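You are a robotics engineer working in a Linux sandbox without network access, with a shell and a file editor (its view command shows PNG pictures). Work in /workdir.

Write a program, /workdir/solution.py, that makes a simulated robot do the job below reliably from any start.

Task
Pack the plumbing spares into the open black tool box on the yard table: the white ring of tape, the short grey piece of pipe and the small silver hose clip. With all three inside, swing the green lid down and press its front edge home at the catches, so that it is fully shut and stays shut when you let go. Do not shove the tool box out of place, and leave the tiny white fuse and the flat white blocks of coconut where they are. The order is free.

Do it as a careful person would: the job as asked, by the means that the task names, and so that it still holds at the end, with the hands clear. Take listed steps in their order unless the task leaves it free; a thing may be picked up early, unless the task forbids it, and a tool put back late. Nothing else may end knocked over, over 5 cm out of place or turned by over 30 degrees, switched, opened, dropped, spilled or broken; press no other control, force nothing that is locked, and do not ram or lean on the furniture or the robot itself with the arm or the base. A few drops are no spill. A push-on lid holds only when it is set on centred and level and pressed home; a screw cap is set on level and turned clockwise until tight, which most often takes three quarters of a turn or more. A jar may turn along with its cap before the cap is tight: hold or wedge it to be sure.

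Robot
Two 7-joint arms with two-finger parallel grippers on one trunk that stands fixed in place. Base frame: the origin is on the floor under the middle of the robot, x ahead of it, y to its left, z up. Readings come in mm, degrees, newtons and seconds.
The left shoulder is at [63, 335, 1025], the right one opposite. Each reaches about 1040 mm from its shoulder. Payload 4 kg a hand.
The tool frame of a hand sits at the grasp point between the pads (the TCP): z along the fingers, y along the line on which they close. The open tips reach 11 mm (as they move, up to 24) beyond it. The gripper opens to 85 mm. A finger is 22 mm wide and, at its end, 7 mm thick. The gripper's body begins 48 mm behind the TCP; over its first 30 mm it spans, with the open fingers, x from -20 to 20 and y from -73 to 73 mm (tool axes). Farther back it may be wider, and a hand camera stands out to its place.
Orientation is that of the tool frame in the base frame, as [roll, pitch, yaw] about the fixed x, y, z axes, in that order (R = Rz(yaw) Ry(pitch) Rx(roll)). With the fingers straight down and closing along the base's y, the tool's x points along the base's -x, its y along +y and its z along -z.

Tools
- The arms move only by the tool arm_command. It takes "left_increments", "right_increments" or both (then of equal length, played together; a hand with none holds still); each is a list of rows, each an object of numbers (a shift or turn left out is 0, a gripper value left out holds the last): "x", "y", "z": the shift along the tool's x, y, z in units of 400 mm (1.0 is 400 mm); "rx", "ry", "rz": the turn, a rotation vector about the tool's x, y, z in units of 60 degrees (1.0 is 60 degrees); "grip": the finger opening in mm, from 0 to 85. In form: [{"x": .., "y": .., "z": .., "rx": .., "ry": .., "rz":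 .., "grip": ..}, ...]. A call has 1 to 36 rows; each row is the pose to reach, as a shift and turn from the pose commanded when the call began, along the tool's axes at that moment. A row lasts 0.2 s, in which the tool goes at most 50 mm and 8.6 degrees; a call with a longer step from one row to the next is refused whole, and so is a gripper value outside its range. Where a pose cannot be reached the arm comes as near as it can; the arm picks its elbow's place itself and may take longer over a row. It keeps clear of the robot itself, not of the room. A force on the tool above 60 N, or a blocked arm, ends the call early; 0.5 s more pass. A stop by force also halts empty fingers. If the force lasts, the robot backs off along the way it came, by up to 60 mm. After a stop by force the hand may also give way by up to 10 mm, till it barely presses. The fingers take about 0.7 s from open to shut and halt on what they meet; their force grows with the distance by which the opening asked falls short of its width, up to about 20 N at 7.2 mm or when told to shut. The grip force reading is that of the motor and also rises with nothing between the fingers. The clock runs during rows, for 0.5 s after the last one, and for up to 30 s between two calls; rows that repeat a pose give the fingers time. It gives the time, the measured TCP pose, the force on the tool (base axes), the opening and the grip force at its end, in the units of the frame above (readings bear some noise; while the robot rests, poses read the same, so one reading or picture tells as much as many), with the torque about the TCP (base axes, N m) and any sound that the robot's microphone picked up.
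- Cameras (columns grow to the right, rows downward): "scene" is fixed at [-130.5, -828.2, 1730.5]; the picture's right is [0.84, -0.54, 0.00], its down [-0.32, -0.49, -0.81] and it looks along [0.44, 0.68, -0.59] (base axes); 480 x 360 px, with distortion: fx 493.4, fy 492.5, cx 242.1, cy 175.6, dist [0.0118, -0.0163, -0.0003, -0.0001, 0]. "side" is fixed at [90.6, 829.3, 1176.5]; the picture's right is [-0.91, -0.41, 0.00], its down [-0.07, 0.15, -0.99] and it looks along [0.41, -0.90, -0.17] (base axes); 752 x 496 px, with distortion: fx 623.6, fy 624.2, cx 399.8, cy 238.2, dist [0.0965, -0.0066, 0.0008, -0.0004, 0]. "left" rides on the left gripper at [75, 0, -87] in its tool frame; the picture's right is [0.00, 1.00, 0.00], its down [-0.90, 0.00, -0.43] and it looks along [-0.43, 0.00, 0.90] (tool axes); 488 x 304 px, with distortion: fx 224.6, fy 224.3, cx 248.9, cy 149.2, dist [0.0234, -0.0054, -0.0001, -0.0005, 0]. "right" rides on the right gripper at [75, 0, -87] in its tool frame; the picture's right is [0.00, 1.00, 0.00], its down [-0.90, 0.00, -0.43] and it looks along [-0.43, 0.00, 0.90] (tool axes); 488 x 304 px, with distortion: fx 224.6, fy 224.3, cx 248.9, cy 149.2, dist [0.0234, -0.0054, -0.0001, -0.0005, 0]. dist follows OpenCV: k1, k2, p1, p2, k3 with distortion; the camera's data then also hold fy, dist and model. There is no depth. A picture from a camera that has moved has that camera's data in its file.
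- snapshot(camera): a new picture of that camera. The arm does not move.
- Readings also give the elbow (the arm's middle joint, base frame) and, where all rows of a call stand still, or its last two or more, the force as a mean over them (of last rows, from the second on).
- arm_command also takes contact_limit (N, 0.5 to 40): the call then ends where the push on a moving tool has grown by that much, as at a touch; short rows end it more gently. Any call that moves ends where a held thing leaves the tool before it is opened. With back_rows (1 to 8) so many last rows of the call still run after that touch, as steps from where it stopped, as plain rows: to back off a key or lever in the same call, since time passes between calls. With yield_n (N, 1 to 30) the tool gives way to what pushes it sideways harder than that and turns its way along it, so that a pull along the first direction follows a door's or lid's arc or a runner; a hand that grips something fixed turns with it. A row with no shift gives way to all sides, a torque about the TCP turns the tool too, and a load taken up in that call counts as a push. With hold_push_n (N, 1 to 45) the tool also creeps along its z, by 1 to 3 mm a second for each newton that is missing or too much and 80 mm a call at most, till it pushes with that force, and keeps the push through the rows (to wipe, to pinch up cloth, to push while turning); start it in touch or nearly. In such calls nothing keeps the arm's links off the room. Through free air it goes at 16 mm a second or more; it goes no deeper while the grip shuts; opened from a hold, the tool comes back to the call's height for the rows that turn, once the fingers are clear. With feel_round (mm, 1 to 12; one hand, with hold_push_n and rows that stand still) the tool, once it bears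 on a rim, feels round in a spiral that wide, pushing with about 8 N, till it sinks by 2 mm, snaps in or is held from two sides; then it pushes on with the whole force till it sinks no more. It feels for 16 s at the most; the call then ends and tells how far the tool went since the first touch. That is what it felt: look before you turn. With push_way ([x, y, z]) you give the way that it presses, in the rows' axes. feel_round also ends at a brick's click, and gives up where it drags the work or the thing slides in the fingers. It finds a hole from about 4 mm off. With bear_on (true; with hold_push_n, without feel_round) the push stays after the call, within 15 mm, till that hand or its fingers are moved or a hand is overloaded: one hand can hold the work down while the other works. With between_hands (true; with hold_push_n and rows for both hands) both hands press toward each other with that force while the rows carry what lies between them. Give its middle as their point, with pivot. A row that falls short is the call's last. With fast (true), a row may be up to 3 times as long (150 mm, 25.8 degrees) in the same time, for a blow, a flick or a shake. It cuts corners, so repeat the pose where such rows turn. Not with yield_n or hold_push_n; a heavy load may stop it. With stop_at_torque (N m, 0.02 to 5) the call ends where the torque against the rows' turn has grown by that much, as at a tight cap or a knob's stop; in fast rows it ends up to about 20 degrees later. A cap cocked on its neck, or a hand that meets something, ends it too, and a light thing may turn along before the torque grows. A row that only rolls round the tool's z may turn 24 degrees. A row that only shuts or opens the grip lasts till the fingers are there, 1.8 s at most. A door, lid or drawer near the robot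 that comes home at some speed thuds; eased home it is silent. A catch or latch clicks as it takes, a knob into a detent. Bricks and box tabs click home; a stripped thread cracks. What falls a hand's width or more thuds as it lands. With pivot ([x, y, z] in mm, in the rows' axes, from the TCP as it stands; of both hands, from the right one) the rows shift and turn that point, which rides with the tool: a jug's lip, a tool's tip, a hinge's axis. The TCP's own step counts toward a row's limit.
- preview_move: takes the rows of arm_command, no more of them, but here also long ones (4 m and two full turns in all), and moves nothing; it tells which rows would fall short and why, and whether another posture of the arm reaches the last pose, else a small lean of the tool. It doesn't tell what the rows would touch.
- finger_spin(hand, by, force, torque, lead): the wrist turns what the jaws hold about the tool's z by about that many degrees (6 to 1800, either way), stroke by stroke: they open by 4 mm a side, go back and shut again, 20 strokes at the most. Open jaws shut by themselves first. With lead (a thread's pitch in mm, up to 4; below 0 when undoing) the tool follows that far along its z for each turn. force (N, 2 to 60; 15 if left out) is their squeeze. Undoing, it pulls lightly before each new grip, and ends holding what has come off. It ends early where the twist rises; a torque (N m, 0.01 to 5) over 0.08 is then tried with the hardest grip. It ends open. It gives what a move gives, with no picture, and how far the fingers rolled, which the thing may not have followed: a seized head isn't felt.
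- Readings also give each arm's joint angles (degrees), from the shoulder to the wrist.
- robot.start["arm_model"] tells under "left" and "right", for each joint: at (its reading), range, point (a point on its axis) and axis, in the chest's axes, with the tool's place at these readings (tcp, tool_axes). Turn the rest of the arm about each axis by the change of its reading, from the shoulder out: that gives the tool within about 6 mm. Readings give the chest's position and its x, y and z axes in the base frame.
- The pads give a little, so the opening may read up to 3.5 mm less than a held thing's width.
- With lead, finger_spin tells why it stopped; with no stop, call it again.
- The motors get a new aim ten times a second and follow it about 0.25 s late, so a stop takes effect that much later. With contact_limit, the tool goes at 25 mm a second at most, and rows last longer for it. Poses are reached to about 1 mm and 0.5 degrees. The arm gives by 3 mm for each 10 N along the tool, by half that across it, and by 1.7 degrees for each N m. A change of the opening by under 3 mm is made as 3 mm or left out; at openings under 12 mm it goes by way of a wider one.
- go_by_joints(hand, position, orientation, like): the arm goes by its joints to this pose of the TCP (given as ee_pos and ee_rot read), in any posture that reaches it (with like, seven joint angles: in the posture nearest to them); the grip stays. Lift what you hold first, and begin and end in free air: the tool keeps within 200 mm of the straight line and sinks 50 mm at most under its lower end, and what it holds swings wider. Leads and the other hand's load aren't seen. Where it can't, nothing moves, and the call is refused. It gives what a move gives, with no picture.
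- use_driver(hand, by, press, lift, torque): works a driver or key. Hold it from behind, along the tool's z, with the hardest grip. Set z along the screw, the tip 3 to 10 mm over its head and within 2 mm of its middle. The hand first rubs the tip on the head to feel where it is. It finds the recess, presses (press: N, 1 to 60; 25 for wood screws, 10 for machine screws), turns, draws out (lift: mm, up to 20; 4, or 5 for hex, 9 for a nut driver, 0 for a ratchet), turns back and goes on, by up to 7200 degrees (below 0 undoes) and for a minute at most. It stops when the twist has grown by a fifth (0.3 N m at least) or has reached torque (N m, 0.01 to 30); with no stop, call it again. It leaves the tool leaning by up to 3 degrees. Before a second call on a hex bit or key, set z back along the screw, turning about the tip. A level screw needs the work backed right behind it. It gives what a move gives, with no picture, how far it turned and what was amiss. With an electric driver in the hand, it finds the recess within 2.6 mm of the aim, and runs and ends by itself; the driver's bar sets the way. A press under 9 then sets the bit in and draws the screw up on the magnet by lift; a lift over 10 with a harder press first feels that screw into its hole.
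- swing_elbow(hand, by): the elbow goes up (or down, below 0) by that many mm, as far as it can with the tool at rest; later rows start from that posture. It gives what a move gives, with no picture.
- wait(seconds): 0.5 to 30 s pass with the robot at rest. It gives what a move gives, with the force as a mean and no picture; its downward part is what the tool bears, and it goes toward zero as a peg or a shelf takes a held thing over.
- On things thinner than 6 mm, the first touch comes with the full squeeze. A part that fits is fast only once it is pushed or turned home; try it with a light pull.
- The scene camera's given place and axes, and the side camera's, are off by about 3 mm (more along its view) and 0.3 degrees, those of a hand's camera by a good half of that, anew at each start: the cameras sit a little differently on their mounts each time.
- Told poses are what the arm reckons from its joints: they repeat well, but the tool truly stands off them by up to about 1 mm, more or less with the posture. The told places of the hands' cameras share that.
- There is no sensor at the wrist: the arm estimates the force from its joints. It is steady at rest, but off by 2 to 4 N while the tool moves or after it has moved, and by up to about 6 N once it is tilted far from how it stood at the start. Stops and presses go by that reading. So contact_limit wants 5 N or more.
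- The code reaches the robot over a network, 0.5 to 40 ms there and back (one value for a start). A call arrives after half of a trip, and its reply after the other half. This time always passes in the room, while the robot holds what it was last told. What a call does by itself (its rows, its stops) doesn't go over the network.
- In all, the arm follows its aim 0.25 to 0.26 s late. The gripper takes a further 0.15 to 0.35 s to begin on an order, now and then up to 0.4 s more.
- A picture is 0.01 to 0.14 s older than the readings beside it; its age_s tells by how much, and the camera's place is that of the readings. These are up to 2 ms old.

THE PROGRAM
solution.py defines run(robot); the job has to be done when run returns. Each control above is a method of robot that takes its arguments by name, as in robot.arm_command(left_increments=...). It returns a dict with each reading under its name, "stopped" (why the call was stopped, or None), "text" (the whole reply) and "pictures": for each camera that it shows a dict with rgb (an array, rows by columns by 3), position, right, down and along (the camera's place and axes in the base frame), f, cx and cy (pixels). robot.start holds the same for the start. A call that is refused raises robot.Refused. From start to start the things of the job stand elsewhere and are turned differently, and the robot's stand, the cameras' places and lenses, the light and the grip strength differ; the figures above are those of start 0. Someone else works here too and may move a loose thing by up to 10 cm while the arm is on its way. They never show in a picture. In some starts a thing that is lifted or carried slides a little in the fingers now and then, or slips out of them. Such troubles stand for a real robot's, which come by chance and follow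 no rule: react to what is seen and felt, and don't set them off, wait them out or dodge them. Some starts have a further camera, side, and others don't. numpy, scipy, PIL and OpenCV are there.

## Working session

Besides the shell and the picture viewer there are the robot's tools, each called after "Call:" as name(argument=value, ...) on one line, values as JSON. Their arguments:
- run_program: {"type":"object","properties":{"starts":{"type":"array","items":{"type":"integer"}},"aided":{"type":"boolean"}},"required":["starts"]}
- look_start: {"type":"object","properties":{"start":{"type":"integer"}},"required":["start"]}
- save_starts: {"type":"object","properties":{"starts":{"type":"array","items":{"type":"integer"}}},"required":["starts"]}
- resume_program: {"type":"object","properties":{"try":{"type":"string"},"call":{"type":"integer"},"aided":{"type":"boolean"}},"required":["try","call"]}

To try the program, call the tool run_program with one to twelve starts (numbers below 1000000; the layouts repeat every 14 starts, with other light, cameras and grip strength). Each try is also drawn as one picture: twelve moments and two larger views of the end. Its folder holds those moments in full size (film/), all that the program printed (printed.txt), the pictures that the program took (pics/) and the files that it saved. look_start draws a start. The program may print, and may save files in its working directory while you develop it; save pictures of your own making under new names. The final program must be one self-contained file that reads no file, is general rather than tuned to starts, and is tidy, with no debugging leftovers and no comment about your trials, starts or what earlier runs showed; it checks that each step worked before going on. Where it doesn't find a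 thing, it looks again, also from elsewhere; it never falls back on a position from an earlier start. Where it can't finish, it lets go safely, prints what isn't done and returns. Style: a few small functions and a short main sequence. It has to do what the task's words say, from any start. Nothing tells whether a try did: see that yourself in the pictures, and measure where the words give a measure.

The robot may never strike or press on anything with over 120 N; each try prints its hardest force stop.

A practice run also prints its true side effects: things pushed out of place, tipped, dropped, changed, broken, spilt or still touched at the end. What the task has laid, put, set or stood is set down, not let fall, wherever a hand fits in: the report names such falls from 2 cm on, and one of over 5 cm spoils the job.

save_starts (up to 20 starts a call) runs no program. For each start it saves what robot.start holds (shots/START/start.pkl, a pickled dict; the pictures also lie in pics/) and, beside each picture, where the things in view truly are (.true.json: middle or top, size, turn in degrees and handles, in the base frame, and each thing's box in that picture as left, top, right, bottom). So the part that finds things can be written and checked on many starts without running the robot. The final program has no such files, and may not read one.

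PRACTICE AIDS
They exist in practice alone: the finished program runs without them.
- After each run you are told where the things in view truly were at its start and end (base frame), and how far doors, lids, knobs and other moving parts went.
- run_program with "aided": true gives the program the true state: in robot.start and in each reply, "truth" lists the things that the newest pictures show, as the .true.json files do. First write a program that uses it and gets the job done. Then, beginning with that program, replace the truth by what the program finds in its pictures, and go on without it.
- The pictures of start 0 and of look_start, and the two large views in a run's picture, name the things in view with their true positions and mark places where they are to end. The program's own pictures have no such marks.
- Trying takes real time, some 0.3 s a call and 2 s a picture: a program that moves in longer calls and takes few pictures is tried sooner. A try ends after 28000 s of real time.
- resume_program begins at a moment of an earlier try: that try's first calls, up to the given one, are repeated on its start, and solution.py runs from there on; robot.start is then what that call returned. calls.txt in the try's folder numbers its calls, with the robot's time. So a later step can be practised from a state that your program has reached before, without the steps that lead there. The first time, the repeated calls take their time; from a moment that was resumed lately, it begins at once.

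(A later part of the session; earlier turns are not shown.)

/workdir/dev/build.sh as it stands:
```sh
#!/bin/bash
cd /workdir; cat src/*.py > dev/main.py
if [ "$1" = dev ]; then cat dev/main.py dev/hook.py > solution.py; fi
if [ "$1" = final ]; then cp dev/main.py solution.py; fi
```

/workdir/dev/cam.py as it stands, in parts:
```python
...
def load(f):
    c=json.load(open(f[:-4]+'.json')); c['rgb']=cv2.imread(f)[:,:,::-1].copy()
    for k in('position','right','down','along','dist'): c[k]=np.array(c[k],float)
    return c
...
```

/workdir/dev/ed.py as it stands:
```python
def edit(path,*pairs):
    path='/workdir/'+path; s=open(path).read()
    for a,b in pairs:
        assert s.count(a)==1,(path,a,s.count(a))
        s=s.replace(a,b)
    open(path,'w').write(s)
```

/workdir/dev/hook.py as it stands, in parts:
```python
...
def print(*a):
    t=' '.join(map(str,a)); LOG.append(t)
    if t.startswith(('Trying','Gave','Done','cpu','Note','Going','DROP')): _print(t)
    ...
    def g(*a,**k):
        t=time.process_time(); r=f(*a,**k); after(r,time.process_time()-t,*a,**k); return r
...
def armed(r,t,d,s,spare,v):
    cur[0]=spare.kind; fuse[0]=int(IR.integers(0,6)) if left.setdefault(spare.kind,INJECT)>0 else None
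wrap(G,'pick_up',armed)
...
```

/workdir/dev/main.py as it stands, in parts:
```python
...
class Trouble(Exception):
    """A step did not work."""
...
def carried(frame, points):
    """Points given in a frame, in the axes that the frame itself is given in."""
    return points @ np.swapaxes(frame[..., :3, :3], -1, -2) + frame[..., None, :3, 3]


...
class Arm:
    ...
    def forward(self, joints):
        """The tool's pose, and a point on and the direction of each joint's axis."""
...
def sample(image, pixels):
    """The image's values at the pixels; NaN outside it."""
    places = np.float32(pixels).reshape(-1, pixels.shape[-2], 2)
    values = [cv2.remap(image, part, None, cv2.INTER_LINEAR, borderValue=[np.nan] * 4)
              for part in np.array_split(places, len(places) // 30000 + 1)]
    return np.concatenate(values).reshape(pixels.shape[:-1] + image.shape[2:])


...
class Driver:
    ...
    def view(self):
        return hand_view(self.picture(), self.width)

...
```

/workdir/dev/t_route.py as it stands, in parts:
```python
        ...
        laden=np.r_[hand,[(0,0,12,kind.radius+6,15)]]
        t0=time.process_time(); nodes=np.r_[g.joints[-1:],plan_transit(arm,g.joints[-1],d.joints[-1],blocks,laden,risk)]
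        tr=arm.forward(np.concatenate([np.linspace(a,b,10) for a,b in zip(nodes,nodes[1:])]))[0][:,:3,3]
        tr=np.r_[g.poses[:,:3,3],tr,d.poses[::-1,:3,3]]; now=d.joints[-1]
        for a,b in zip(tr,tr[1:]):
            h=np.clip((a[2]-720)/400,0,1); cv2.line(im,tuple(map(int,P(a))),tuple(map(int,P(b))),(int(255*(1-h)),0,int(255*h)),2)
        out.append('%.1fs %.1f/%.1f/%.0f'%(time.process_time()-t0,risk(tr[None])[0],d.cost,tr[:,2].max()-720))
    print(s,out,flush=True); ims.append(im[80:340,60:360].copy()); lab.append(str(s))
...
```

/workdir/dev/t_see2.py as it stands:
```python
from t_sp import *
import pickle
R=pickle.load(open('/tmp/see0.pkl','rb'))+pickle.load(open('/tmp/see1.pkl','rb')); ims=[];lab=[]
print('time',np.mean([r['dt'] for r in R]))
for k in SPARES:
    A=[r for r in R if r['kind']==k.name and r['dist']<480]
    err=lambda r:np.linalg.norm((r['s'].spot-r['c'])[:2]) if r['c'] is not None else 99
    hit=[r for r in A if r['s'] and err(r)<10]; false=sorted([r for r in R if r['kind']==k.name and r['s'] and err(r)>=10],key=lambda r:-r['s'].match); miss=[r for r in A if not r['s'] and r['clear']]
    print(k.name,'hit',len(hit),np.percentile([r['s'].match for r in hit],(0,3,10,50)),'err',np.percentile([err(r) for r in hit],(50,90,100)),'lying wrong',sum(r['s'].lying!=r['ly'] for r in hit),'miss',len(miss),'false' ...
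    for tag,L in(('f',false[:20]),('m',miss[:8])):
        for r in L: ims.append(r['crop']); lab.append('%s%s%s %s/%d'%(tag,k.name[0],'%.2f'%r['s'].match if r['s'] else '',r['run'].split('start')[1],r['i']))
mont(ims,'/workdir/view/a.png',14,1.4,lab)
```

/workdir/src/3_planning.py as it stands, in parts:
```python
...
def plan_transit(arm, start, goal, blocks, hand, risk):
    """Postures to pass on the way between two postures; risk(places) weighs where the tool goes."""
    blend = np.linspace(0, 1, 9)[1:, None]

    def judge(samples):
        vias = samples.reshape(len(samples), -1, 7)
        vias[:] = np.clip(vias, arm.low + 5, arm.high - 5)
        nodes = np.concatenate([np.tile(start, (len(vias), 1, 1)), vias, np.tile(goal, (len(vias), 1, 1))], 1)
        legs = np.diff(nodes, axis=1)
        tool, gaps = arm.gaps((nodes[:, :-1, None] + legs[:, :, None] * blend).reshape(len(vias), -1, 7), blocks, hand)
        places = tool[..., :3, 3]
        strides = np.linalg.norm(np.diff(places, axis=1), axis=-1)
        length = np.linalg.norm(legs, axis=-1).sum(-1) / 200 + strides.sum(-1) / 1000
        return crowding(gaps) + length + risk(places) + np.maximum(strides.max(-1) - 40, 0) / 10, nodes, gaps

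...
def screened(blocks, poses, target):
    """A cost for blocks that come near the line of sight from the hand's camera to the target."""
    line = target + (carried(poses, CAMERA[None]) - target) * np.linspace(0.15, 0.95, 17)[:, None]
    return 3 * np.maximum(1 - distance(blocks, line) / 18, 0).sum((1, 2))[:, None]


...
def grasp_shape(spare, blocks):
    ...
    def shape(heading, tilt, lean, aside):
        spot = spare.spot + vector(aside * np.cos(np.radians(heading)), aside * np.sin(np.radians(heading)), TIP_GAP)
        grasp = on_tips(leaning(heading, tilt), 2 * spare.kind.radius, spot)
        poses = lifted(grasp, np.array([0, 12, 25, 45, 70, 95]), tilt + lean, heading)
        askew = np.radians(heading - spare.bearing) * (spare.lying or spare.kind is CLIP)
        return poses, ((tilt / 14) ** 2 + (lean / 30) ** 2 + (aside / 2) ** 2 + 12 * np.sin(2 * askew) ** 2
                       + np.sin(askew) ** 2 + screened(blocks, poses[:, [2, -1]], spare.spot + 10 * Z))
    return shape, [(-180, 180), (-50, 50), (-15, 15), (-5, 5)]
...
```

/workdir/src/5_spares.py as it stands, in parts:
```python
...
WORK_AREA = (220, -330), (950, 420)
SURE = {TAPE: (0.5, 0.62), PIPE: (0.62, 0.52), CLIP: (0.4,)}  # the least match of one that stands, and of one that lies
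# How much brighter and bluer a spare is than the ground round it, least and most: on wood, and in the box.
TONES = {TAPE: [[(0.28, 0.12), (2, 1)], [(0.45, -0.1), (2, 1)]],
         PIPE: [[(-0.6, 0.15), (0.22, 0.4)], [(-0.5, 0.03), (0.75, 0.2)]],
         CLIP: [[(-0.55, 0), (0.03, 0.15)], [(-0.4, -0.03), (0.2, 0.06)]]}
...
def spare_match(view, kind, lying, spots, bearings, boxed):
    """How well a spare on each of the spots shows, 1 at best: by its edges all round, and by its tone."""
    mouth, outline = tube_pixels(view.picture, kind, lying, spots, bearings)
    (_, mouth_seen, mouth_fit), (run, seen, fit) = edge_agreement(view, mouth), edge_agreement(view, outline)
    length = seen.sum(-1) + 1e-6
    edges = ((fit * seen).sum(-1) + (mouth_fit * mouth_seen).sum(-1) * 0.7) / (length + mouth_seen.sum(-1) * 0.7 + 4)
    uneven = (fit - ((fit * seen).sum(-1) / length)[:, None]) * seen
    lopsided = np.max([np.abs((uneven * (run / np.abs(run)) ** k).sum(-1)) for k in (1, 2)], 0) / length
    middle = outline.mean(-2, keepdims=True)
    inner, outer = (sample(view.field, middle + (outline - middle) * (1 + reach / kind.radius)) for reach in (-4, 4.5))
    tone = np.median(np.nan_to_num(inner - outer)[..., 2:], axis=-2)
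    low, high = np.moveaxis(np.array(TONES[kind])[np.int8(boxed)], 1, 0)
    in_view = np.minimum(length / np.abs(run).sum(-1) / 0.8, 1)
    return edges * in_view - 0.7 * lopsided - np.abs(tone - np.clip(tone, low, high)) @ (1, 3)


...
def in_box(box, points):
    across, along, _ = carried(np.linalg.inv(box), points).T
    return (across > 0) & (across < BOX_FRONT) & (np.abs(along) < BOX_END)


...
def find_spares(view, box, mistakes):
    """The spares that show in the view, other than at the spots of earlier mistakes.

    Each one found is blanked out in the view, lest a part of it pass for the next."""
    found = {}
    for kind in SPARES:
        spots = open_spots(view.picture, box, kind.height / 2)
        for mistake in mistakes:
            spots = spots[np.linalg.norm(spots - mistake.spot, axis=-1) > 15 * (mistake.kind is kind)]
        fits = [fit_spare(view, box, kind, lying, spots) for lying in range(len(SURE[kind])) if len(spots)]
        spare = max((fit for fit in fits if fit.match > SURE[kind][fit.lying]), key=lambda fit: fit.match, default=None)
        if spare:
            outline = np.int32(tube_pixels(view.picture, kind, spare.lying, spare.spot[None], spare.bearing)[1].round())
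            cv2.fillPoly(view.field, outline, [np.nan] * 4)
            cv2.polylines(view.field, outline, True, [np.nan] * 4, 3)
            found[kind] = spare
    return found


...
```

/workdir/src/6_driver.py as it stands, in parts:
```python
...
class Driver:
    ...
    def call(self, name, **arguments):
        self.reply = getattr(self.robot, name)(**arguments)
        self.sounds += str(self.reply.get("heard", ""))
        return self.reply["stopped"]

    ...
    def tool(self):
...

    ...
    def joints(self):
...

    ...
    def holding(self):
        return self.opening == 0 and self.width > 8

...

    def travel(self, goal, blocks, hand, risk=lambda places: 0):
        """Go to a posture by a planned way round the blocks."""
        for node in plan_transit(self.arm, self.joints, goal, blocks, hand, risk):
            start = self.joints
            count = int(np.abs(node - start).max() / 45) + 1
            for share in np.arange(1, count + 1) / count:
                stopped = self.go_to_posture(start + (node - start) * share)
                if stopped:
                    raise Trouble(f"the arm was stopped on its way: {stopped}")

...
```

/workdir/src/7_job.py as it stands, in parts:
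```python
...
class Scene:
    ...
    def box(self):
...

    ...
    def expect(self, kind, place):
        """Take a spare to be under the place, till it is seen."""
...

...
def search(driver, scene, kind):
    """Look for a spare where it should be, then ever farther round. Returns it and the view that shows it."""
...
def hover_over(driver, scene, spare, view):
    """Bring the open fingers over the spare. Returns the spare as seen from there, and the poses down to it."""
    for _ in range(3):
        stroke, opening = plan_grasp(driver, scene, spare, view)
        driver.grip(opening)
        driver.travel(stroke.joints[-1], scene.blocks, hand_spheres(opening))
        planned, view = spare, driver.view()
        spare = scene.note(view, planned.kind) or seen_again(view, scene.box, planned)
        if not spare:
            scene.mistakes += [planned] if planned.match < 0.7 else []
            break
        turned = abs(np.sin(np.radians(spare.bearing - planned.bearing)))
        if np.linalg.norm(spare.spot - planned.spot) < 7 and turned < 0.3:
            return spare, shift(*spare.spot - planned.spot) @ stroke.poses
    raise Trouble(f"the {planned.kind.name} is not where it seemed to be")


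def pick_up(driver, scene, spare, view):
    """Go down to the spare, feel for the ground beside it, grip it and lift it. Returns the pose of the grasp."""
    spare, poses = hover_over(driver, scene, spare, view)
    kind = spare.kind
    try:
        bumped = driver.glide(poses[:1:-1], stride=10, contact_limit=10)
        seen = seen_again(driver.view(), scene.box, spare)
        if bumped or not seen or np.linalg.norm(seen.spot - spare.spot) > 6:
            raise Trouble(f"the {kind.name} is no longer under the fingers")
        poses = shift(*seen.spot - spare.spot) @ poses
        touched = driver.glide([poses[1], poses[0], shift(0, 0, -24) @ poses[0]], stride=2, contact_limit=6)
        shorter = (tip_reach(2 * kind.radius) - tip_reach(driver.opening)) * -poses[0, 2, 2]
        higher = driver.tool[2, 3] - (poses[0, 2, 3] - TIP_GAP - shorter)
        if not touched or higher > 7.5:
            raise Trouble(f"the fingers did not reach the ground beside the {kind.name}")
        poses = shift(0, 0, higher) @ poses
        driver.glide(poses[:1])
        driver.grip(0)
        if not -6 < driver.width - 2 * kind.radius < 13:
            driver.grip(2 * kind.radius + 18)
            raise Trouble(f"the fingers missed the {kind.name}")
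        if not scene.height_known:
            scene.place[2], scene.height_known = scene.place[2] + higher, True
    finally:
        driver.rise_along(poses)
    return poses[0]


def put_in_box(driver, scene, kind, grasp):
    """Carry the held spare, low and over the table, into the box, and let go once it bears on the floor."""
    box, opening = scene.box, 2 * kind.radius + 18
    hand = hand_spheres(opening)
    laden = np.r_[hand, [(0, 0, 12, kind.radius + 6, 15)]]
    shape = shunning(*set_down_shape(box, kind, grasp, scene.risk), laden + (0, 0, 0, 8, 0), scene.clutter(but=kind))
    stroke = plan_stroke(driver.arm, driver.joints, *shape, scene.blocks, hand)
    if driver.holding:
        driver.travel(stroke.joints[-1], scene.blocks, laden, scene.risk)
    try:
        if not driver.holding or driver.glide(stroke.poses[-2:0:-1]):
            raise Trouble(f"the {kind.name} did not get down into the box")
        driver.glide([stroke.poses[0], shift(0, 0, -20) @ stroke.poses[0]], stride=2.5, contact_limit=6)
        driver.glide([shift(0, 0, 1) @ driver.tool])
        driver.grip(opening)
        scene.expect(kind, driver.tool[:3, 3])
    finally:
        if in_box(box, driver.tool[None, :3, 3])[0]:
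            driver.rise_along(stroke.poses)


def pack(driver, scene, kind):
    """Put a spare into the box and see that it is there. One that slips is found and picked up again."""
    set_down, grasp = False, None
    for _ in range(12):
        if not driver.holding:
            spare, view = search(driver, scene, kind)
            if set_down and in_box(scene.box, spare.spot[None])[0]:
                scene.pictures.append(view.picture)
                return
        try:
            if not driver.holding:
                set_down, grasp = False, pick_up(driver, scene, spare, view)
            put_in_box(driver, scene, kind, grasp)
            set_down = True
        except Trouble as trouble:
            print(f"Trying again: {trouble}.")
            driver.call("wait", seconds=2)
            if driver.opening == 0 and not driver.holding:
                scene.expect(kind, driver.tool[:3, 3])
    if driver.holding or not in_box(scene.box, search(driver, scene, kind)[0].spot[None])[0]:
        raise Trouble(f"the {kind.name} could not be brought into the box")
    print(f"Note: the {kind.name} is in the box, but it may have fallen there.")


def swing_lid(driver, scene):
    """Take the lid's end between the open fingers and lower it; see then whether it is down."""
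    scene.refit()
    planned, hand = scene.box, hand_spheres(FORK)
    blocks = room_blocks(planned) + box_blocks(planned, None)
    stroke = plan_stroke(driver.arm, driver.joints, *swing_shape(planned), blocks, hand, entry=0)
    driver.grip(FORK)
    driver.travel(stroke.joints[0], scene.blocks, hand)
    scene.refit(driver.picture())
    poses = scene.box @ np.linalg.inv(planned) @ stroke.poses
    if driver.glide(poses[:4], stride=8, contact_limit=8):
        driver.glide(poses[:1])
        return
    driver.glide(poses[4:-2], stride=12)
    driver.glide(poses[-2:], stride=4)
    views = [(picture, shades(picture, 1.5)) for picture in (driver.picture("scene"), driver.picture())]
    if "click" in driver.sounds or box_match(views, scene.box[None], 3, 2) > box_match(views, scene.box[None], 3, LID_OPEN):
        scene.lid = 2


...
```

```bash
cd /workdir/dev; python - <<'E'
from ed import edit
edit('src/5_spares.py',
('''    inner, outer = (sample(view.field, middle + (outline - middle) * (1 + reach / kind.radius)) for reach in (-4, 4.5))
    tone = np.median(np.nan_to_num(inner - outer)[..., 2:], axis=-2)
    low, high = np.moveaxis(np.array(TONES[kind])[np.int8(boxed)], 1, 0)
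    in_view = np.minimum(length / np.abs(run).sum(-1) / 0.8, 1)
    return edges * in_view - 0.7 * lopsided - np.abs(tone - np.clip(tone, low, high)) @ (1, 3)
''','''    core, inner, outer = (sample(view.field, middle + (outline - middle) * scale)[..., 2:]
                          for scale in (0.35, 1 - 4 / kind.radius, 1 + 4.5 / kind.radius))
    tone = np.median(np.nan_to_num(inner - outer), axis=-2)
    low, high = np.moveaxis(np.array(TONES[kind])[np.int8(boxed)], 1, 0)
    glare = np.maximum(np.nan_to_num(core - outer)[..., 0].max(-1) - high[:, 0] - 0.2, 0) * ~boxed
    in_view = np.minimum(length / np.abs(run).sum(-1) / 0.8, 1)
    return edges * in_view - 0.7 * lopsided - glare - np.abs(tone - np.clip(tone, low, high)) @ (1, 3)
'''))
E
bash build.sh none; export OMP_NUM_THREADS=1; (python t_fuse.py 0 2>/dev/null & python t_fuse.py 1 2>/dev/null; wait); python - <<'E'
import pickle,numpy as np
np.set_printoptions(precision=2,suppress=True,linewidth=200)
R=np.array(pickle.load(open('/tmp/f0.pkl','rb'))+pickle.load(open('/tmp/f1.pkl','rb')),float)
for nm,m in(('clip table',(R[:,0]==1)&(R[:,1]==0)),('clip box',(R[:,0]==1)&(R[:,1]==1)),('fuse',R[:,0]==0)):
    print(nm,m.sum(),np.nanpercentile(R[m,2],(0,5,50,95,99,100),axis=0).T)
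E
(timeout 500 python t_see.py 0 '01[56]*[0368]' & timeout 500 python t_see.py 1 '01[56]*[0368]'; wait); python t_see2.py
```

```text
clip table 583 [0.3  0.42 0.69 0.85 0.89 0.91]
clip box 78 [0.3  0.32 0.55 0.87 0.89 0.89]
fuse 20 [0.3  0.31 0.33 0.37 0.39 0.4 ]
time 1.6326137339005449
tape hit 84 [0.53 0.62 0.75 0.91] err [2.32 4.57 6.51] lying wrong 1 miss 0 false 1 [0.65]
pipe hit 72 [0.53 0.57 0.65 0.72] err [2.12 3.66 8.62] lying wrong 0 miss 18 false 1 [0.52]
hose clip hit 115 [0.41 0.42 0.46 0.68] err [2.73 5.66 8.47] lying wrong 19 miss 9 false 12 [0.57 0.57 0.52 0.52 0.49 0.49 0.49 0.42 0.42 0.42 0.41 0.41]
```

View /workdir/view/a.png

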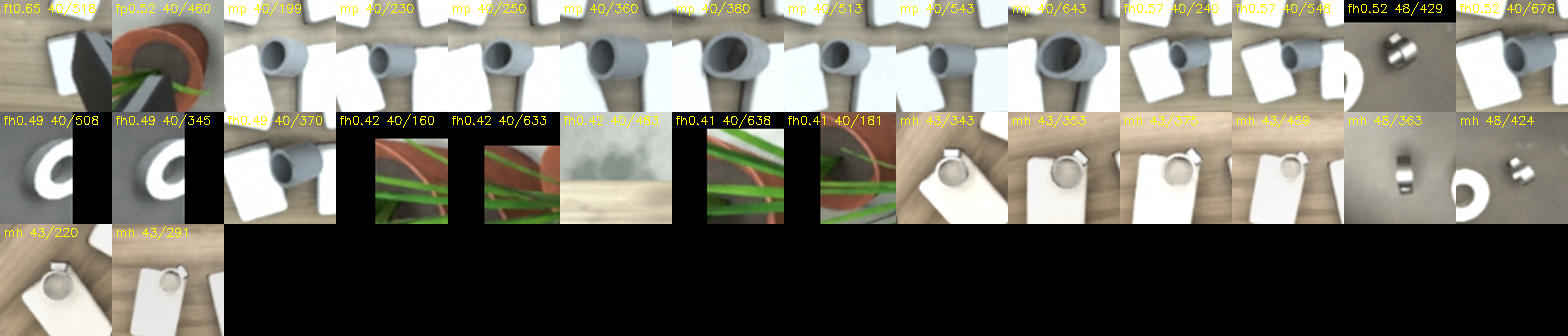

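```bash
cd /workdir/dev; python - <<'E'
from ed import edit
edit('src/5_spares.py',("TAPE: (0.5, 0.62)","TAPE: (0.5, 0.75)"))
edit('src/3_planning.py',
("                       + np.sin(askew) ** 2 + screened(","                       + (1 + 9 * spare.lying) * np.sin(askew) ** 2 + screened("),
('risk(places) weighs where the tool goes."""','risk(poses) weighs where the tool goes."""'),
('''        places = tool[..., :3, 3]
        strides = np.linalg.norm(np.diff(places, axis=1), axis=-1)
''','''        strides = np.linalg.norm(np.diff(tool[..., :3, 3], axis=1), axis=-1)
'''),
("length + risk(places) +","length + risk(tool) +"))
edit('src/6_driver.py',("self.width > 8","self.width > 4"),("risk=lambda places: 0","risk=lambda poses: 0"))
s=open('/workdir/src/7_job.py').read()
a=s.index('def pack('); b=s.index('def swing_lid')
s=s[:a]+'''def pack(driver, scene, kind):
    """Put a spare into the box and see that it is there. One that slips is found and picked up again."""
    grasp, set_down, tries_in_box = None, False, 0
    for _ in range(14):
        if not driver.holding:
            spare, view = search(driver, scene, kind)
            if grasp is not None and in_box(scene.box, spare.spot[None])[0]:
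                tries_in_box += 1
                if set_down or tries_in_box > 4:
                    scene.pictures.append(view.picture)
                    return set_down
        try:
            if not driver.holding:
                set_down, grasp = False, pick_up(driver, scene, spare, view)
            put_in_box(driver, scene, kind, grasp)
            set_down = True
        except Trouble as trouble:
            print(f"Trying again: {trouble}.")
            driver.call("wait", seconds=2)
            if driver.opening == 0 and not driver.holding:
                scene.expect(kind, driver.tool[:3, 3])
            elif spare.match < 0.6 and not in_box(scene.box, spare.spot[None])[0]:
                scene.mistakes.append(spare)
    raise Trouble(f"the {kind.name} could not be brought into the box")


'''+s[b:]
open('/workdir/src/7_job.py','w').write(s)
edit('src/7_job.py',
('''            scene.mistakes += [planned] if planned.match < 0.7 else []
''',''),
('''        if not -6 < driver.width - 2 * kind.radius < 13:
''','''        narrowest = 4 if in_box(scene.box, spare.spot[None])[0] else 2 * kind.radius - 6
        if not narrowest < driver.width < 2 * kind.radius + 13:
'''),
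('''    if driver.holding:
        driver.travel(stroke.joints[-1], scene.blocks, laden, scene.risk)
''','''
    def risk(tools):
        tipped = (1 - tools[..., 2, :3] @ grasp[2, :3]) * ~in_box(box, tools[..., :3, 3])
        return scene.risk(tools[..., :3, 3]) + 15 * tipped.mean(-1)

    if driver.holding:
        driver.travel(stroke.joints[-1], scene.blocks, laden, risk)
'''),
('''                pack(driver, scene, kind)
''','''                if not pack(driver, scene, kind):
                    print(f"Note: the {kind.name} fell into the box and could not be picked up again.")
'''))
edit('src/5_spares.py',('''    across, along, _ = carried(np.linalg.inv(box), points).T
''','''    across, along, _ = np.moveaxis((points - box[:3, 3]) @ box[:3, :3], -1, 0)
'''))
import re
s=open('/workdir/src/7_job.py').read()
s=s.replace("in_box(scene.box, spare.spot[None])[0]","in_box(scene.box, spare.spot)").replace("in_box(box, driver.tool[None, :3, 3])[0]","in_box(box, driver.tool[:3, 3])")
open('/workdir/src/7_job.py','w').write(s)
edit('dev/t_route.py',("laden,risk)]","laden,lambda T:risk(T[...,:3,3])+15*((1-T[...,2,:3]@g.poses[0][2,:3])*~in_box(box,T[...,:3,3])).mean(-1))]"),
("        tr=arm.forward(np.concatenate([np.linspace(a,b,10) for a,b in zip(nodes,nodes[1:])]))[0][:,:3,3]\n","        T=arm.forward(np.concatenate([np.linspace(a,b,10) for a,b in zip(nodes,nodes[1:])]))[0]; tr=T[:,:3,3]; tip=np.degrees(np.arccos(np.minimum(T[:,2,:3]@g.poses[0][2,:3],1)))\n"),
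("out.append('%.1fs %.1f/%.1f/%.0f'%(","out.append('tip %.0f>%.0f %.1fs %.1f/%.1f/%.0f'%(tip[~in_box(box,T[:,:3,3])].mean(),tip[-1],"))
E
bash build.sh dev; OMP_NUM_THREADS=1 timeout 550 python t_route.py
```

```text
1 ['tip 6>7 0.5s 2.6/1.5/204', 'tip 1>3 0.5s 1.0/0.6/207', 'tip 2>8 0.5s 1.6/1.5/207']
2 ['tip 11>6 1.5s 4.3/1.9/396', 'tip 22>2 3.1s 4.0/1.5/376', 'tip 16>2 3.0s 3.8/1.5/392']
3 ['tip 7>6 1.4s 3.9/1.4/403', 'tip 6>14 1.4s 3.3/1.6/382', 'tip 9>4 2.9s 4.9/1.2/401']
5 ['tip 6>6 1.4s 6.2/2.3/422', 'tip 14>8 1.3s 2.7/1.2/384', 'tip 13>2 1.4s 2.7/1.0/386']
6 ['tip 3>5 0.4s 1.4/1.1/208', 'tip 4>4 0.4s 1.8/1.4/206', 'tip 1>7 0.4s 0.8/1.0/207']
7 ['tip 4>8 1.4s 4.6/2.3/395', 'tip 7>9 1.5s 4.2/2.4/414', 'tip 12>5 1.4s 3.1/1.5/376']
8 ['tip 11>34 2.8s 4.3/4.3/395', 'tip 17>43 1.5s 3.6/4.9/381', 'tip 20>39 1.4s 4.3/6.0/396']
10 ['tip 6>14 0.5s 1.5/1.5/210', 'tip 6>20 0.5s 1.5/2.0/206', 'tip 4>13 0.5s 2.0/2.1/207']
11 ['tip 3>6 0.4s 1.9/1.1/212', 'tip 4>11 0.5s 1.4/1.3/205', 'tip 2>4 0.4s 1.1/1.1/206']
13 ['tip 7>9 0.4s 2.7/1.7/206', 'tip 2>9 0.5s 1.0/1.0/207', 'tip 5>14 0.5s 1.0/1.2/206']
12 ['tip 4>10 0.4s 2.3/1.5/205', 'tip 5>7 0.4s 0.9/1.0/206', 'tip 2>9 0.4s 0.8/0.9/207']
9 ['tip 15>14 1.5s 6.3/2.8/320', 'tip 12>13 1.4s 4.2/1.9/384', 'tip 9>12 1.4s 3.5/1.9/373']
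0 ['tip 7>6 2.8s 6.8/2.2/395', 'tip 6>1 2.8s 4.7/2.3/393', 'tip 7>3 2.7s 4.1/1.6/421']
```

View /workdir/view/a.png

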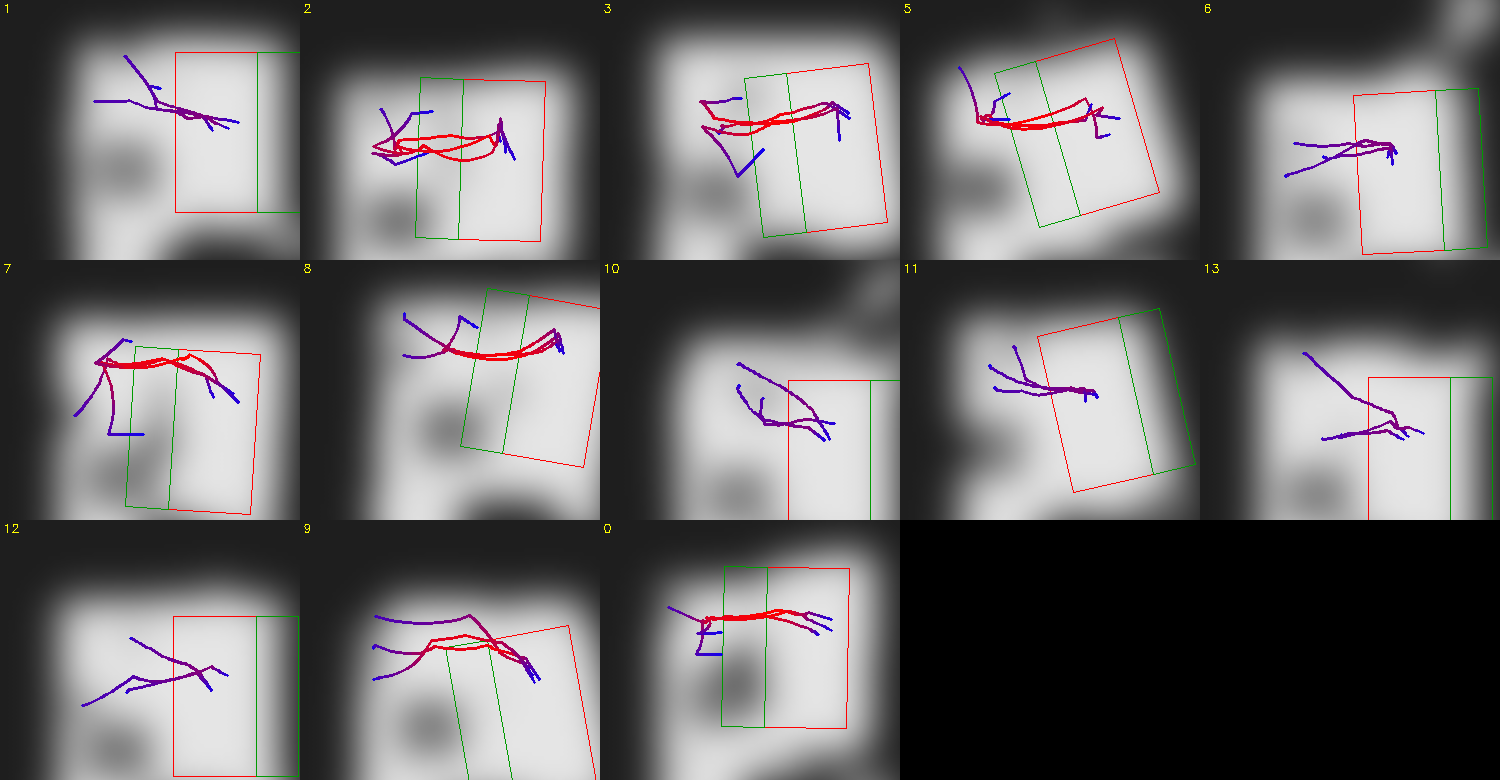

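```bash
cd /workdir/dev; python - <<'E'
from ed import edit
edit('src/5_spares.py',
('''        for mistake in mistakes:
            spots = spots[np.linalg.norm(spots - mistake.spot, axis=-1) > 15 * (mistake.kind is kind)]
''','''        tried = np.reshape([mistake.spot for mistake in mistakes if mistake.kind is kind], (-1, 1, 3))
        spots = spots[(np.linalg.norm(spots - tried, axis=-1) < 15).sum(0) < 2]
'''),("other than at the spots of earlier mistakes.","other than where there were two mistakes already."))
edit('dev/hook.py',("int(IR.integers(0,6))","int(IR.choice([0,1,1,2,2,3,5]))"))
E
echo 1 > inject; bash build.sh dev
```

```text
(no output)
```

Call:
run_program(starts=[50,51,52,53,54,55,56,57], aided=true)

```text
start 50: the program ran to its end; ended at 619 s after 315 calls; force stops 0; side effects: hose clip was dropped, not set down; pipe socket was dropped, not set down; hose clip was let fall 31 cm into its place; picture: runs/017_start50/film.png
truly, at the start (base frame, mm): tape roll middle [408.0, -61.0, 726.0], turned 47.0 degrees; tool box middle [794.0, 5.0, 781.0], turned 100.0 degrees; pipe socket middle [594.0, -130.0, 735.0], turned 152.0 degrees; hose clip middle [412.0, -164.0, 724.0], turned 92.0 degrees; tool box lid middle [622.0, -25.0, 937.0], turned to 105.0 degrees (shut 0.0, open 105.0)
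truly, at the end (base frame, mm): tape roll middle [806.0, -69.0, 730.0], turned 16.0 degrees; tool box middle [795.0, 5.0, 781.0], turned 100.0 degrees; pipe socket middle [866.0, -47.0, 737.0], turned -44.0 degrees; hose clip middle [847.0, 162.0, 728.0], turned 153.0 degrees; tool box lid middle [796.0, 5.0, 887.0], turned to -0.0 degrees (shut 0.0, open 105.0); coconut piece middle [561.0, 150.0, 728.0], turned -173.0 degrees; coconut piece middle [561.0, 80.0, 728.0], turned -164.0 degrees; coconut bowl middle [638.0, 400.0, 768.0], turned 180.0 degrees
truly, parts that move: tool box lid turns from 0 (shut) to 105 (open) degrees: 105 at the start, -0 to 105 on the way, -0 at the end; grater switch turns from 0 (shut) to 50 (open) degrees: -0 at the start, -0 to -0 on the way, -0 at the end
DROP tape [513.4 -76.1 936.3]
Trying again: the arm was stopped on its way: the held thing left the tool.
DROP pipe [ 604.   -41.9 1110.4]
Trying again: the arm was stopped on its way: the held thing left the tool.
Trying again: the hose clip is no longer under the fingers.
DROP hose clip [ 750.2  -94.1 1063.9]
Trying again: the arm was stopped on its way: the held thing left the tool.
Trying again: the hose clip lies where the fingers cannot get at it.
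Trying again: the hose clip lies where the fingers cannot get at it.
Trying again: the hose clip lies where the fingers cannot get at it.
Trying again: the hose clip lies where the fingers cannot get at it.
Note: the hose clip fell into the box and could not be picked up again.
Done: all three spares are in the box, and its lid is latched.
cpu 186 s, robot 619 s

start 51: the program ran to its end; ended at 457 s after 236 calls; force stops 0; side effects: pipe socket was dropped, not set down; tape roll was dropped, not set down; picture: runs/017_start51/film.png
truly, at the start (base frame, mm): tape roll middle [338.0, -59.0, 726.0], turned -151.0 degrees; tool box middle [757.0, 178.0, 781.0], turned 80.0 degrees; pipe socket middle [333.0, 21.0, 735.0], turned 111.0 degrees; hose clip middle [335.0, 99.0, 724.0], turned -21.0 degrees; tool box lid middle [586.0, 209.0, 937.0], turned to 105.0 degrees (shut 0.0, open 105.0)
truly, at the end (base frame, mm): tape roll middle [743.0, 86.0, 730.0], turned 60.0 degrees; tool box middle [757.0, 176.0, 781.0], turned 79.0 degrees; pipe socket middle [772.0, 142.0, 737.0], turned 32.0 degrees; hose clip middle [807.0, 77.0, 728.0], turned 10.0 degrees; tool box lid middle [758.0, 176.0, 887.0], turned to -0.0 degrees (shut 0.0, open 105.0); grating roller middle [605.0, 500.0, 905.0], turned to 0.0 degrees (shut 0.0, open 360.0); coconut bowl middle [588.0, 500.0, 768.0], turned 180.0 degrees; coconut piece middle [511.0, 250.0, 728.0], turned -173.0 degrees; coconut piece middle [511.0, 180.0, 728.0], turned -164.0 degrees
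truly, parts that move: tool box lid turns from 0 (shut) to 105 (open) degrees: 105 at the start, -0 to 105 on the way, -0 at the end; grating roller turns from 0 (shut) to 360 (open) degrees: 0 at the start, 0 to 0 on the way, 0 at the end; grater switch turns from 0 (shut) to 50 (open) degrees: -0 at the start, -0 to -0 on the way, -0 at the end
DROP tape [ 474.8   42.1 1101.9]
Trying again: the arm was stopped on its way: the held thing left the tool.
DROP pipe [ 703.2   18.6 1059.1]
Trying again: the arm was stopped on its way: the held thing left the tool.
DROP hose clip [438.9  51.9 954.3]
Trying again: the arm was stopped on its way: the held thing left the tool.
Done: all three spares are in the box, and its lid is latched.
cpu 90 s, robot 457 s

start 52: the program ran to its end; ended at 449 s after 223 calls; force stops 0; side effects: hose clip was dropped, not set down; hose clip was let fall 13 cm into its place; picture: runs/017_start52/film.png
truly, at the start (base frame, mm): tape roll middle [559.0, 46.0, 726.0], turned -23.0 degrees; tool box middle [720.0, 202.0, 781.0], turned -90.0 degrees; pipe socket middle [499.0, 13.0, 735.0], turned 84.0 degrees; hose clip middle [495.0, -39.0, 724.0], turned -17.0 degrees; tool box lid middle [894.0, 202.0, 937.0], turned to 105.0 degrees (shut 0.0, open 105.0); coconut piece middle [450.0, 252.0, 728.0], turned 167.0 degrees; coconut piece middle [450.0, 322.0, 728.0], turned -167.0 degrees
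truly, at the end (base frame, mm): tape roll middle [719.0, 136.0, 730.0], turned -79.0 degrees; tool box middle [718.0, 201.0, 781.0], turned -91.0 degrees; pipe socket middle [732.0, 73.0, 737.0], turned 37.0 degrees; hose clip middle [661.0, 107.0, 728.0], turned 21.0 degrees; tool box lid middle [717.0, 201.0, 887.0], turned to -0.0 degrees (shut 0.0, open 105.0); grating roller middle [655.0, 500.0, 905.0], turned to 0.0 degrees (shut 0.0, open 360.0); coconut piece middle [530.0, 322.0, 728.0], turned -173.0 degrees; coconut piece middle [530.0, 252.0, 728.0], turned -164.0 degrees; coconut piece middle [450.0, 322.0, 728.0], turned -167.0 degrees; coconut bowl middle [638.0, 500.0, 768.0], turned -180.0 degrees; coconut piece middle [450.0, 252.0, 728.0], turned 167.0 degrees; cartridge fuse middle [420.0, 422.0, 725.0], turned -180.0 degrees; grater switch middle [581.0, 645.0, 806.0], turned to -0.0 degrees (shut 0.0, open 50.0)
truly, parts that move: tool box lid turns from 0 (shut) to 105 (open) degrees: 105 at the start, -0 to 105 on the way, -0 at the end; grater switch turns from 0 (shut) to 50 (open) degrees: -0 at the start, -0 to -0 on the way, -0 at the end; grating roller turns from 0 (shut) to 360 (open) degrees: 0 at the start, 0 to 0 on the way, 0 at the end
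DROP tape [564.8  79.9 874. ]
Trying again: the arm was stopped on its way: the held thing left the tool.
Trying again: the pipe is no longer under the fingers.
DROP pipe [536.1 114.5 868.5]
Trying again: the arm was stopped on its way: the held thing left the tool.
DROP hose clip [647.8  83.9 901.1]
Trying again: the arm was stopped on its way: the held thing left the tool.
Trying again: the hose clip lies where the fingers cannot get at it.
Trying again: the hose clip lies where the fingers cannot get at it.
Trying again: the hose clip lies where the fingers cannot get at it.
Trying again: the hose clip lies where the fingers cannot get at it.
Note: the hose clip fell into the box and could not be picked up again.
Done: all three spares are in the box, and its lid is latched.
cpu 127 s, robot 449 s

start 53: the program ran to its end; ended at 471 s after 243 calls; force stops 0; side effects: none; picture: runs/017_start53/film.png
truly, at the start (base frame, mm): tape roll middle [438.0, -82.0, 726.0], turned 175.0 degrees; tool box middle [637.0, 64.0, 781.0], turned -103.0 degrees; pipe socket middle [374.0, -36.0, 735.0], turned 102.0 degrees; hose clip middle [383.0, 16.0, 724.0], turned -137.0 degrees; tool box lid middle [807.0, 25.0, 937.0], turned to 105.0 degrees (shut 0.0, open 105.0)
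truly, at the end (base frame, mm): tape roll middle [648.0, 14.0, 730.0], turned 153.0 degrees; tool box middle [637.0, 64.0, 781.0], turned -103.0 degrees; pipe socket middle [621.0, 102.0, 737.0], turned -21.0 degrees; hose clip middle [614.0, -33.0, 728.0], turned 107.0 degrees; tool box lid middle [636.0, 64.0, 887.0], turned to -0.0 degrees (shut 0.0, open 105.0); grating roller middle [605.0, 450.0, 905.0], turned to 0.0 degrees (shut 0.0, open 360.0); coconut piece middle [419.0, 200.0, 728.0], turned -173.0 degrees; coconut piece middle [419.0, 130.0, 728.0], turned -164.0 degrees; coconut piece middle [339.0, 200.0, 728.0], turned -167.0 degrees; coconut piece middle [339.0, 130.0, 728.0], turned 167.0 degrees; coconut bowl middle [588.0, 450.0, 768.0], turned 180.0 degrees; cartridge fuse middle [309.0, 300.0, 725.0], turned 180.0 degrees
truly, parts that move: tool box lid turns from 0 (shut) to 105 (open) degrees: 105 at the start, -0 to 105 on the way, -0 at the end; grating roller turns from 0 (shut) to 360 (open) degrees: 0 at the start, 0 to 0 on the way, 0 at the end; grater switch turns from 0 (shut) to 50 (open) degrees: -0 at the start, -0 to -0 on the way, -0 at the end
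DROP tape [521.    4.4 901.6]
Trying again: the arm was stopped on its way: the held thing left the tool.
DROP pipe [578.   33.3 915.2]
Trying again: the arm was stopped on its way: the held thing left the tool.
DROP hose clip [552.7  41.2 899.6]
Trying again: the arm was stopped on its way: the held thing left the tool.
Trying again: the hose clip is not where it seemed to be.
Done: all three spares are in the box, and its lid is latched.
cpu 85 s, robot 471 s

start 54: the program ran to its end; ended at 408 s after 219 calls; force stops 0; side effects: hose clip was dropped, not set down; hose clip was let fall 15 cm into its place; picture: runs/017_start54/film.png
truly, at the start (base frame, mm): tape roll middle [357.0, 164.0, 726.0], turned 40.0 degrees; tool box middle [684.0, 143.0, 781.0], turned -90.0 degrees; pipe socket middle [476.0, -3.0, 735.0], turned -156.0 degrees; hose clip middle [468.0, 130.0, 724.0], turned -52.0 degrees; tool box lid middle [859.0, 142.0, 937.0], turned to 105.0 degrees (shut 0.0, open 105.0); grating roller middle [605.0, 500.0, 905.0], turned to 0.0 degrees (shut 0.0, open 360.0); coconut piece middle [400.0, 308.0, 728.0], turned -167.0 degrees; coconut piece middle [400.0, 238.0, 728.0], turned 167.0 degrees
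truly, at the end (base frame, mm): tape roll middle [695.0, 101.0, 730.0], turned -18.0 degrees; tool box middle [684.0, 143.0, 781.0], turned -90.0 degrees; pipe socket middle [678.0, 41.0, 739.0], turned 64.0 degrees; hose clip middle [620.0, 71.0, 728.0], turned -10.0 degrees; tool box lid middle [859.0, 142.0, 937.0], turned to 105.0 degrees (shut 0.0, open 105.0); grating roller middle [605.0, 500.0, 905.0], turned to 0.0 degrees (shut 0.0, open 360.0)
truly, parts that move: tool box lid turns from 0 (shut) to 105 (open) degrees: 105 at the start, 105 to 105 on the way, 105 at the end; grating roller turns from 0 (shut) to 360 (open) degrees: 0 at the start, 0 to 0 on the way, 0 at the end
Trying again: the tape is no longer under the fingers.
DROP tape [489.6  -3.9 840.3]
Trying again: the pipe did not get down into the box.
DROP pipe [496.2  -4.5 840.3]
Trying again: the pipe did not get down into the box.
DROP hose clip [624.8  80.2 901.6]
Trying again: the arm was stopped on its way: the held thing left the tool.
Trying again: there is no clear way there.
Trying again: there is no clear way there.
Trying again: there is no clear way there.
Trying again: there is no clear way there.
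Note: the hose clip fell into the box and could not be picked up again.
Gave up, as the lid did not come down. Not done: shutting the lid.
cpu 114 s, robot 408 s

start 55: the program ran to its end; ended at 381 s after 203 calls; force stops 0; side effects: none; picture: runs/017_start55/film.png
truly, at the start (base frame, mm): tape roll middle [409.0, -66.0, 726.0], turned 26.0 degrees; tool box middle [670.0, 193.0, 781.0], turned -90.0 degrees; pipe socket middle [505.0, 137.0, 735.0], turned 21.0 degrees; hose clip middle [454.0, 143.0, 724.0], turned -116.0 degrees; tool box lid middle [844.0, 193.0, 937.0], turned to 105.0 degrees (shut 0.0, open 105.0); grating roller middle [605.0, 500.0, 905.0], turned to 0.0 degrees (shut 0.0, open 360.0); coconut piece middle [400.0, 243.0, 728.0], turned 167.0 degrees; coconut piece middle [400.0, 313.0, 728.0], turned -167.0 degrees; coconut piece middle [480.0, 243.0, 728.0], turned -164.0 degrees
truly, at the end (base frame, mm): tape roll middle [727.0, 250.0, 730.0], turned 43.0 degrees; tool box middle [667.0, 203.0, 781.0], turned -90.0 degrees; pipe socket middle [693.0, 118.0, 737.0], turned -76.0 degrees; hose clip middle [687.0, 188.0, 728.0], turned -130.0 degrees; tool box lid middle [666.0, 203.0, 887.0], turned to -0.0 degrees (shut 0.0, open 105.0); grating roller middle [605.0, 500.0, 905.0], turned to 0.0 degrees (shut 0.0, open 360.0); coconut piece middle [480.0, 313.0, 728.0], turned -173.0 degrees; coconut piece middle [480.0, 243.0, 728.0], turned -164.0 degrees; coconut piece middle [400.0, 313.0, 728.0], turned -167.0 degrees; coconut piece middle [400.0, 243.0, 728.0], turned 167.0 degrees; coconut bowl middle [588.0, 500.0, 768.0], turned -180.0 degrees; cartridge fuse middle [370.0, 413.0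, 725.0], turned -180.0 degrees; grater switch middle [531.0, 645.0, 806.0], turned to -0.0 degrees (shut 0.0, open 50.0)
truly, parts that move: tool box lid turns from 0 (shut) to 105 (open) degrees: 105 at the start, -0 to 105 on the way, -0 at the end; grating roller turns from 0 (shut) to 360 (open) degrees: 0 at the start, 0 to 0 on the way, 0 at the end; grater switch turns from 0 (shut) to 50 (open) degrees: -0 at the start, -0 to -0 on the way, -0 at the end
DROP tape [530.9  54.5 894.7]
Trying again: the arm was stopped on its way: the held thing left the tool.
DROP pipe [611.  126.4 903.7]
Trying again: the arm was stopped on its way: the held thing left the tool.
DROP hose clip [540.1  90.9 879.1]
Trying again: the arm was stopped on its way: the held thing left the tool.
Done: all three spares are in the box, and its lid is latched.
cpu 70 s, robot 381 s

start 56: the program ran to its end; ended at 1113 s after 626 calls; force stops 0; side effects: hose clip on the floor; tape roll was dropped, not set down; picture: runs/017_start56/film.png
truly, at the start (base frame, mm): tape roll middle [324.0, -81.0, 726.0], turned -134.0 degrees; tool box middle [670.0, 20.0, 781.0], turned 91.0 degrees; pipe socket middle [456.0, 35.0, 735.0], turned -138.0 degrees; hose clip middle [459.0, -18.0, 724.0], turned -2.0 degrees; tool box lid middle [496.0, 17.0, 937.0], turned to 105.0 degrees (shut 0.0, open 105.0); coconut piece middle [400.0, 100.0, 728.0], turned 167.0 degrees; coconut piece middle [400.0, 170.0, 728.0], turned -167.0 degrees
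truly, at the end (base frame, mm): tape roll middle [693.0, -8.0, 730.0], turned -60.0 degrees; tool box middle [670.0, 20.0, 781.0], turned 91.0 degrees; pipe socket middle [517.0, -7.0, 735.0], turned -145.0 degrees; hose clip middle [-1401.0, 16.0, 4.0], turned 113.0 degrees; tool box lid middle [496.0, 17.0, 937.0], turned to 105.0 degrees (shut 0.0, open 105.0); coconut piece middle [480.0, 170.0, 728.0], turned -173.0 degrees; coconut piece middle [480.0, 100.0, 728.0], turned -164.0 degrees; coconut bowl middle [588.0, 450.0, 768.0], turned 180.0 degrees; coconut piece middle [400.0, 170.0, 728.0], turned -167.0 degrees; coconut piece middle [400.0, 100.0, 728.0], turned 167.0 degrees; cartridge fuse middle [370.0, 270.0, 725.0], turned 180.0 degrees
truly, parts that move: tool box lid turns from 0 (shut) to 105 (open) degrees: 105 at the start, 105 to 105 on the way, 105 at the end; grater switch turns from 0 (shut) to 50 (open) degrees: -0 at the start, -0 to -0 on the way, -0 at the end
DROP tape [ 528.4  -90.  1124.7]
Trying again: the arm was stopped on its way: the held thing left the tool.
Trying again: the pipe is no longer under the fingers.
Trying again: the pipe is not where it seemed to be.
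Trying again: the pipe is not where it seemed to be.
Trying again: the pipe is not where it seemed to be.
Trying again: the pipe is not where it seemed to be.
Trying again: the pipe is not where it seemed to be.
Trying again: the pipe is not where it seemed to be.
Trying again: the pipe is not where it seemed to be.
Trying again: the pipe is not where it seemed to be.
Trying again: the pipe is not where it seemed to be.
Trying again: the pipe is not where it seemed to be.
Trying again: the pipe is not where it seemed to be.
Trying again: the pipe is not where it seemed to be.
Trying again: the pipe is not where it seemed to be.
Going on, though the pipe could not be brought into the box.
DROP hose clip [ 404.8  -38.9 1020.9]
Trying again: the arm was stopped on its way: the held thing left the tool.
Trying again: the hose clip is not where it seemed to be.
Trying again: the hose clip is not where it seemed to be.
Going on, though the hose clip was not found.
Gave up, as not all spares are in the box. Not done: packing the pipe, packing the hose clip, shutting the lid.
cpu 349 s, robot 1113 s

start 57: the program ran to its end; ended at 422 s after 236 calls; force stops 0; side effects: none; picture: runs/017_start57/film.png
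truly, at the start (base frame, mm): tape roll middle [461.0, -158.0, 726.0], turned -93.0 degrees; tool box middle [688.0, 30.0, 781.0], turned -90.0 degrees; pipe socket middle [553.0, -78.0, 735.0], turned -21.0 degrees; hose clip middle [389.0, -46.0, 724.0], turned 21.0 degrees; tool box lid middle [862.0, 30.0, 937.0], turned to 105.0 degrees (shut 0.0, open 105.0); coconut piece middle [418.0, 150.0, 728.0], turned -167.0 degrees; coconut piece middle [418.0, 80.0, 728.0], turned 167.0 degrees
truly, at the end (base frame, mm): tape roll middle [664.0, 18.0, 730.0], turned -133.0 degrees; tool box middle [686.0, 28.0, 781.0], turned -90.0 degrees; pipe socket middle [706.0, 64.0, 737.0], turned 170.0 degrees; hose clip middle [731.0, -10.0, 728.0], turned -26.0 degrees; tool box lid middle [685.0, 28.0, 887.0], turned to -0.0 degrees (shut 0.0, open 105.0); coconut piece middle [498.0, 150.0, 728.0], turned -173.0 degrees; coconut piece middle [498.0, 80.0, 728.0], turned -164.0 degrees; coconut piece middle [418.0, 150.0, 728.0], turned -167.0 degrees; coconut piece middle [418.0, 80.0, 728.0], turned 167.0 degrees; cartridge fuse middle [388.0, 250.0, 725.0], turned 180.0 degrees; coconut bowl middle [638.0, 400.0, 768.0], turned 180.0 degrees
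truly, parts that move: tool box lid turns from 0 (shut) to 105 (open) degrees: 105 at the start, -0 to 105 on the way, -0 at the end; grater switch turns from 0 (shut) to 50 (open) degrees: -0 at the start, -0 to -0 on the way, -0 at the end
DROP tape [622.7 -16.5 909.9]
Trying again: the arm was stopped on its way: the held thing left the tool.
DROP pipe [582.7 -59.1 903.5]
Trying again: the arm was stopped on its way: the held thing left the tool.
DROP hose clip [534.  -24.9 875.6]
Trying again: the arm was stopped on its way: the held thing left the tool.
Done: all three spares are in the box, and its lid is latched.
cpu 67 s, robot 422 s
```

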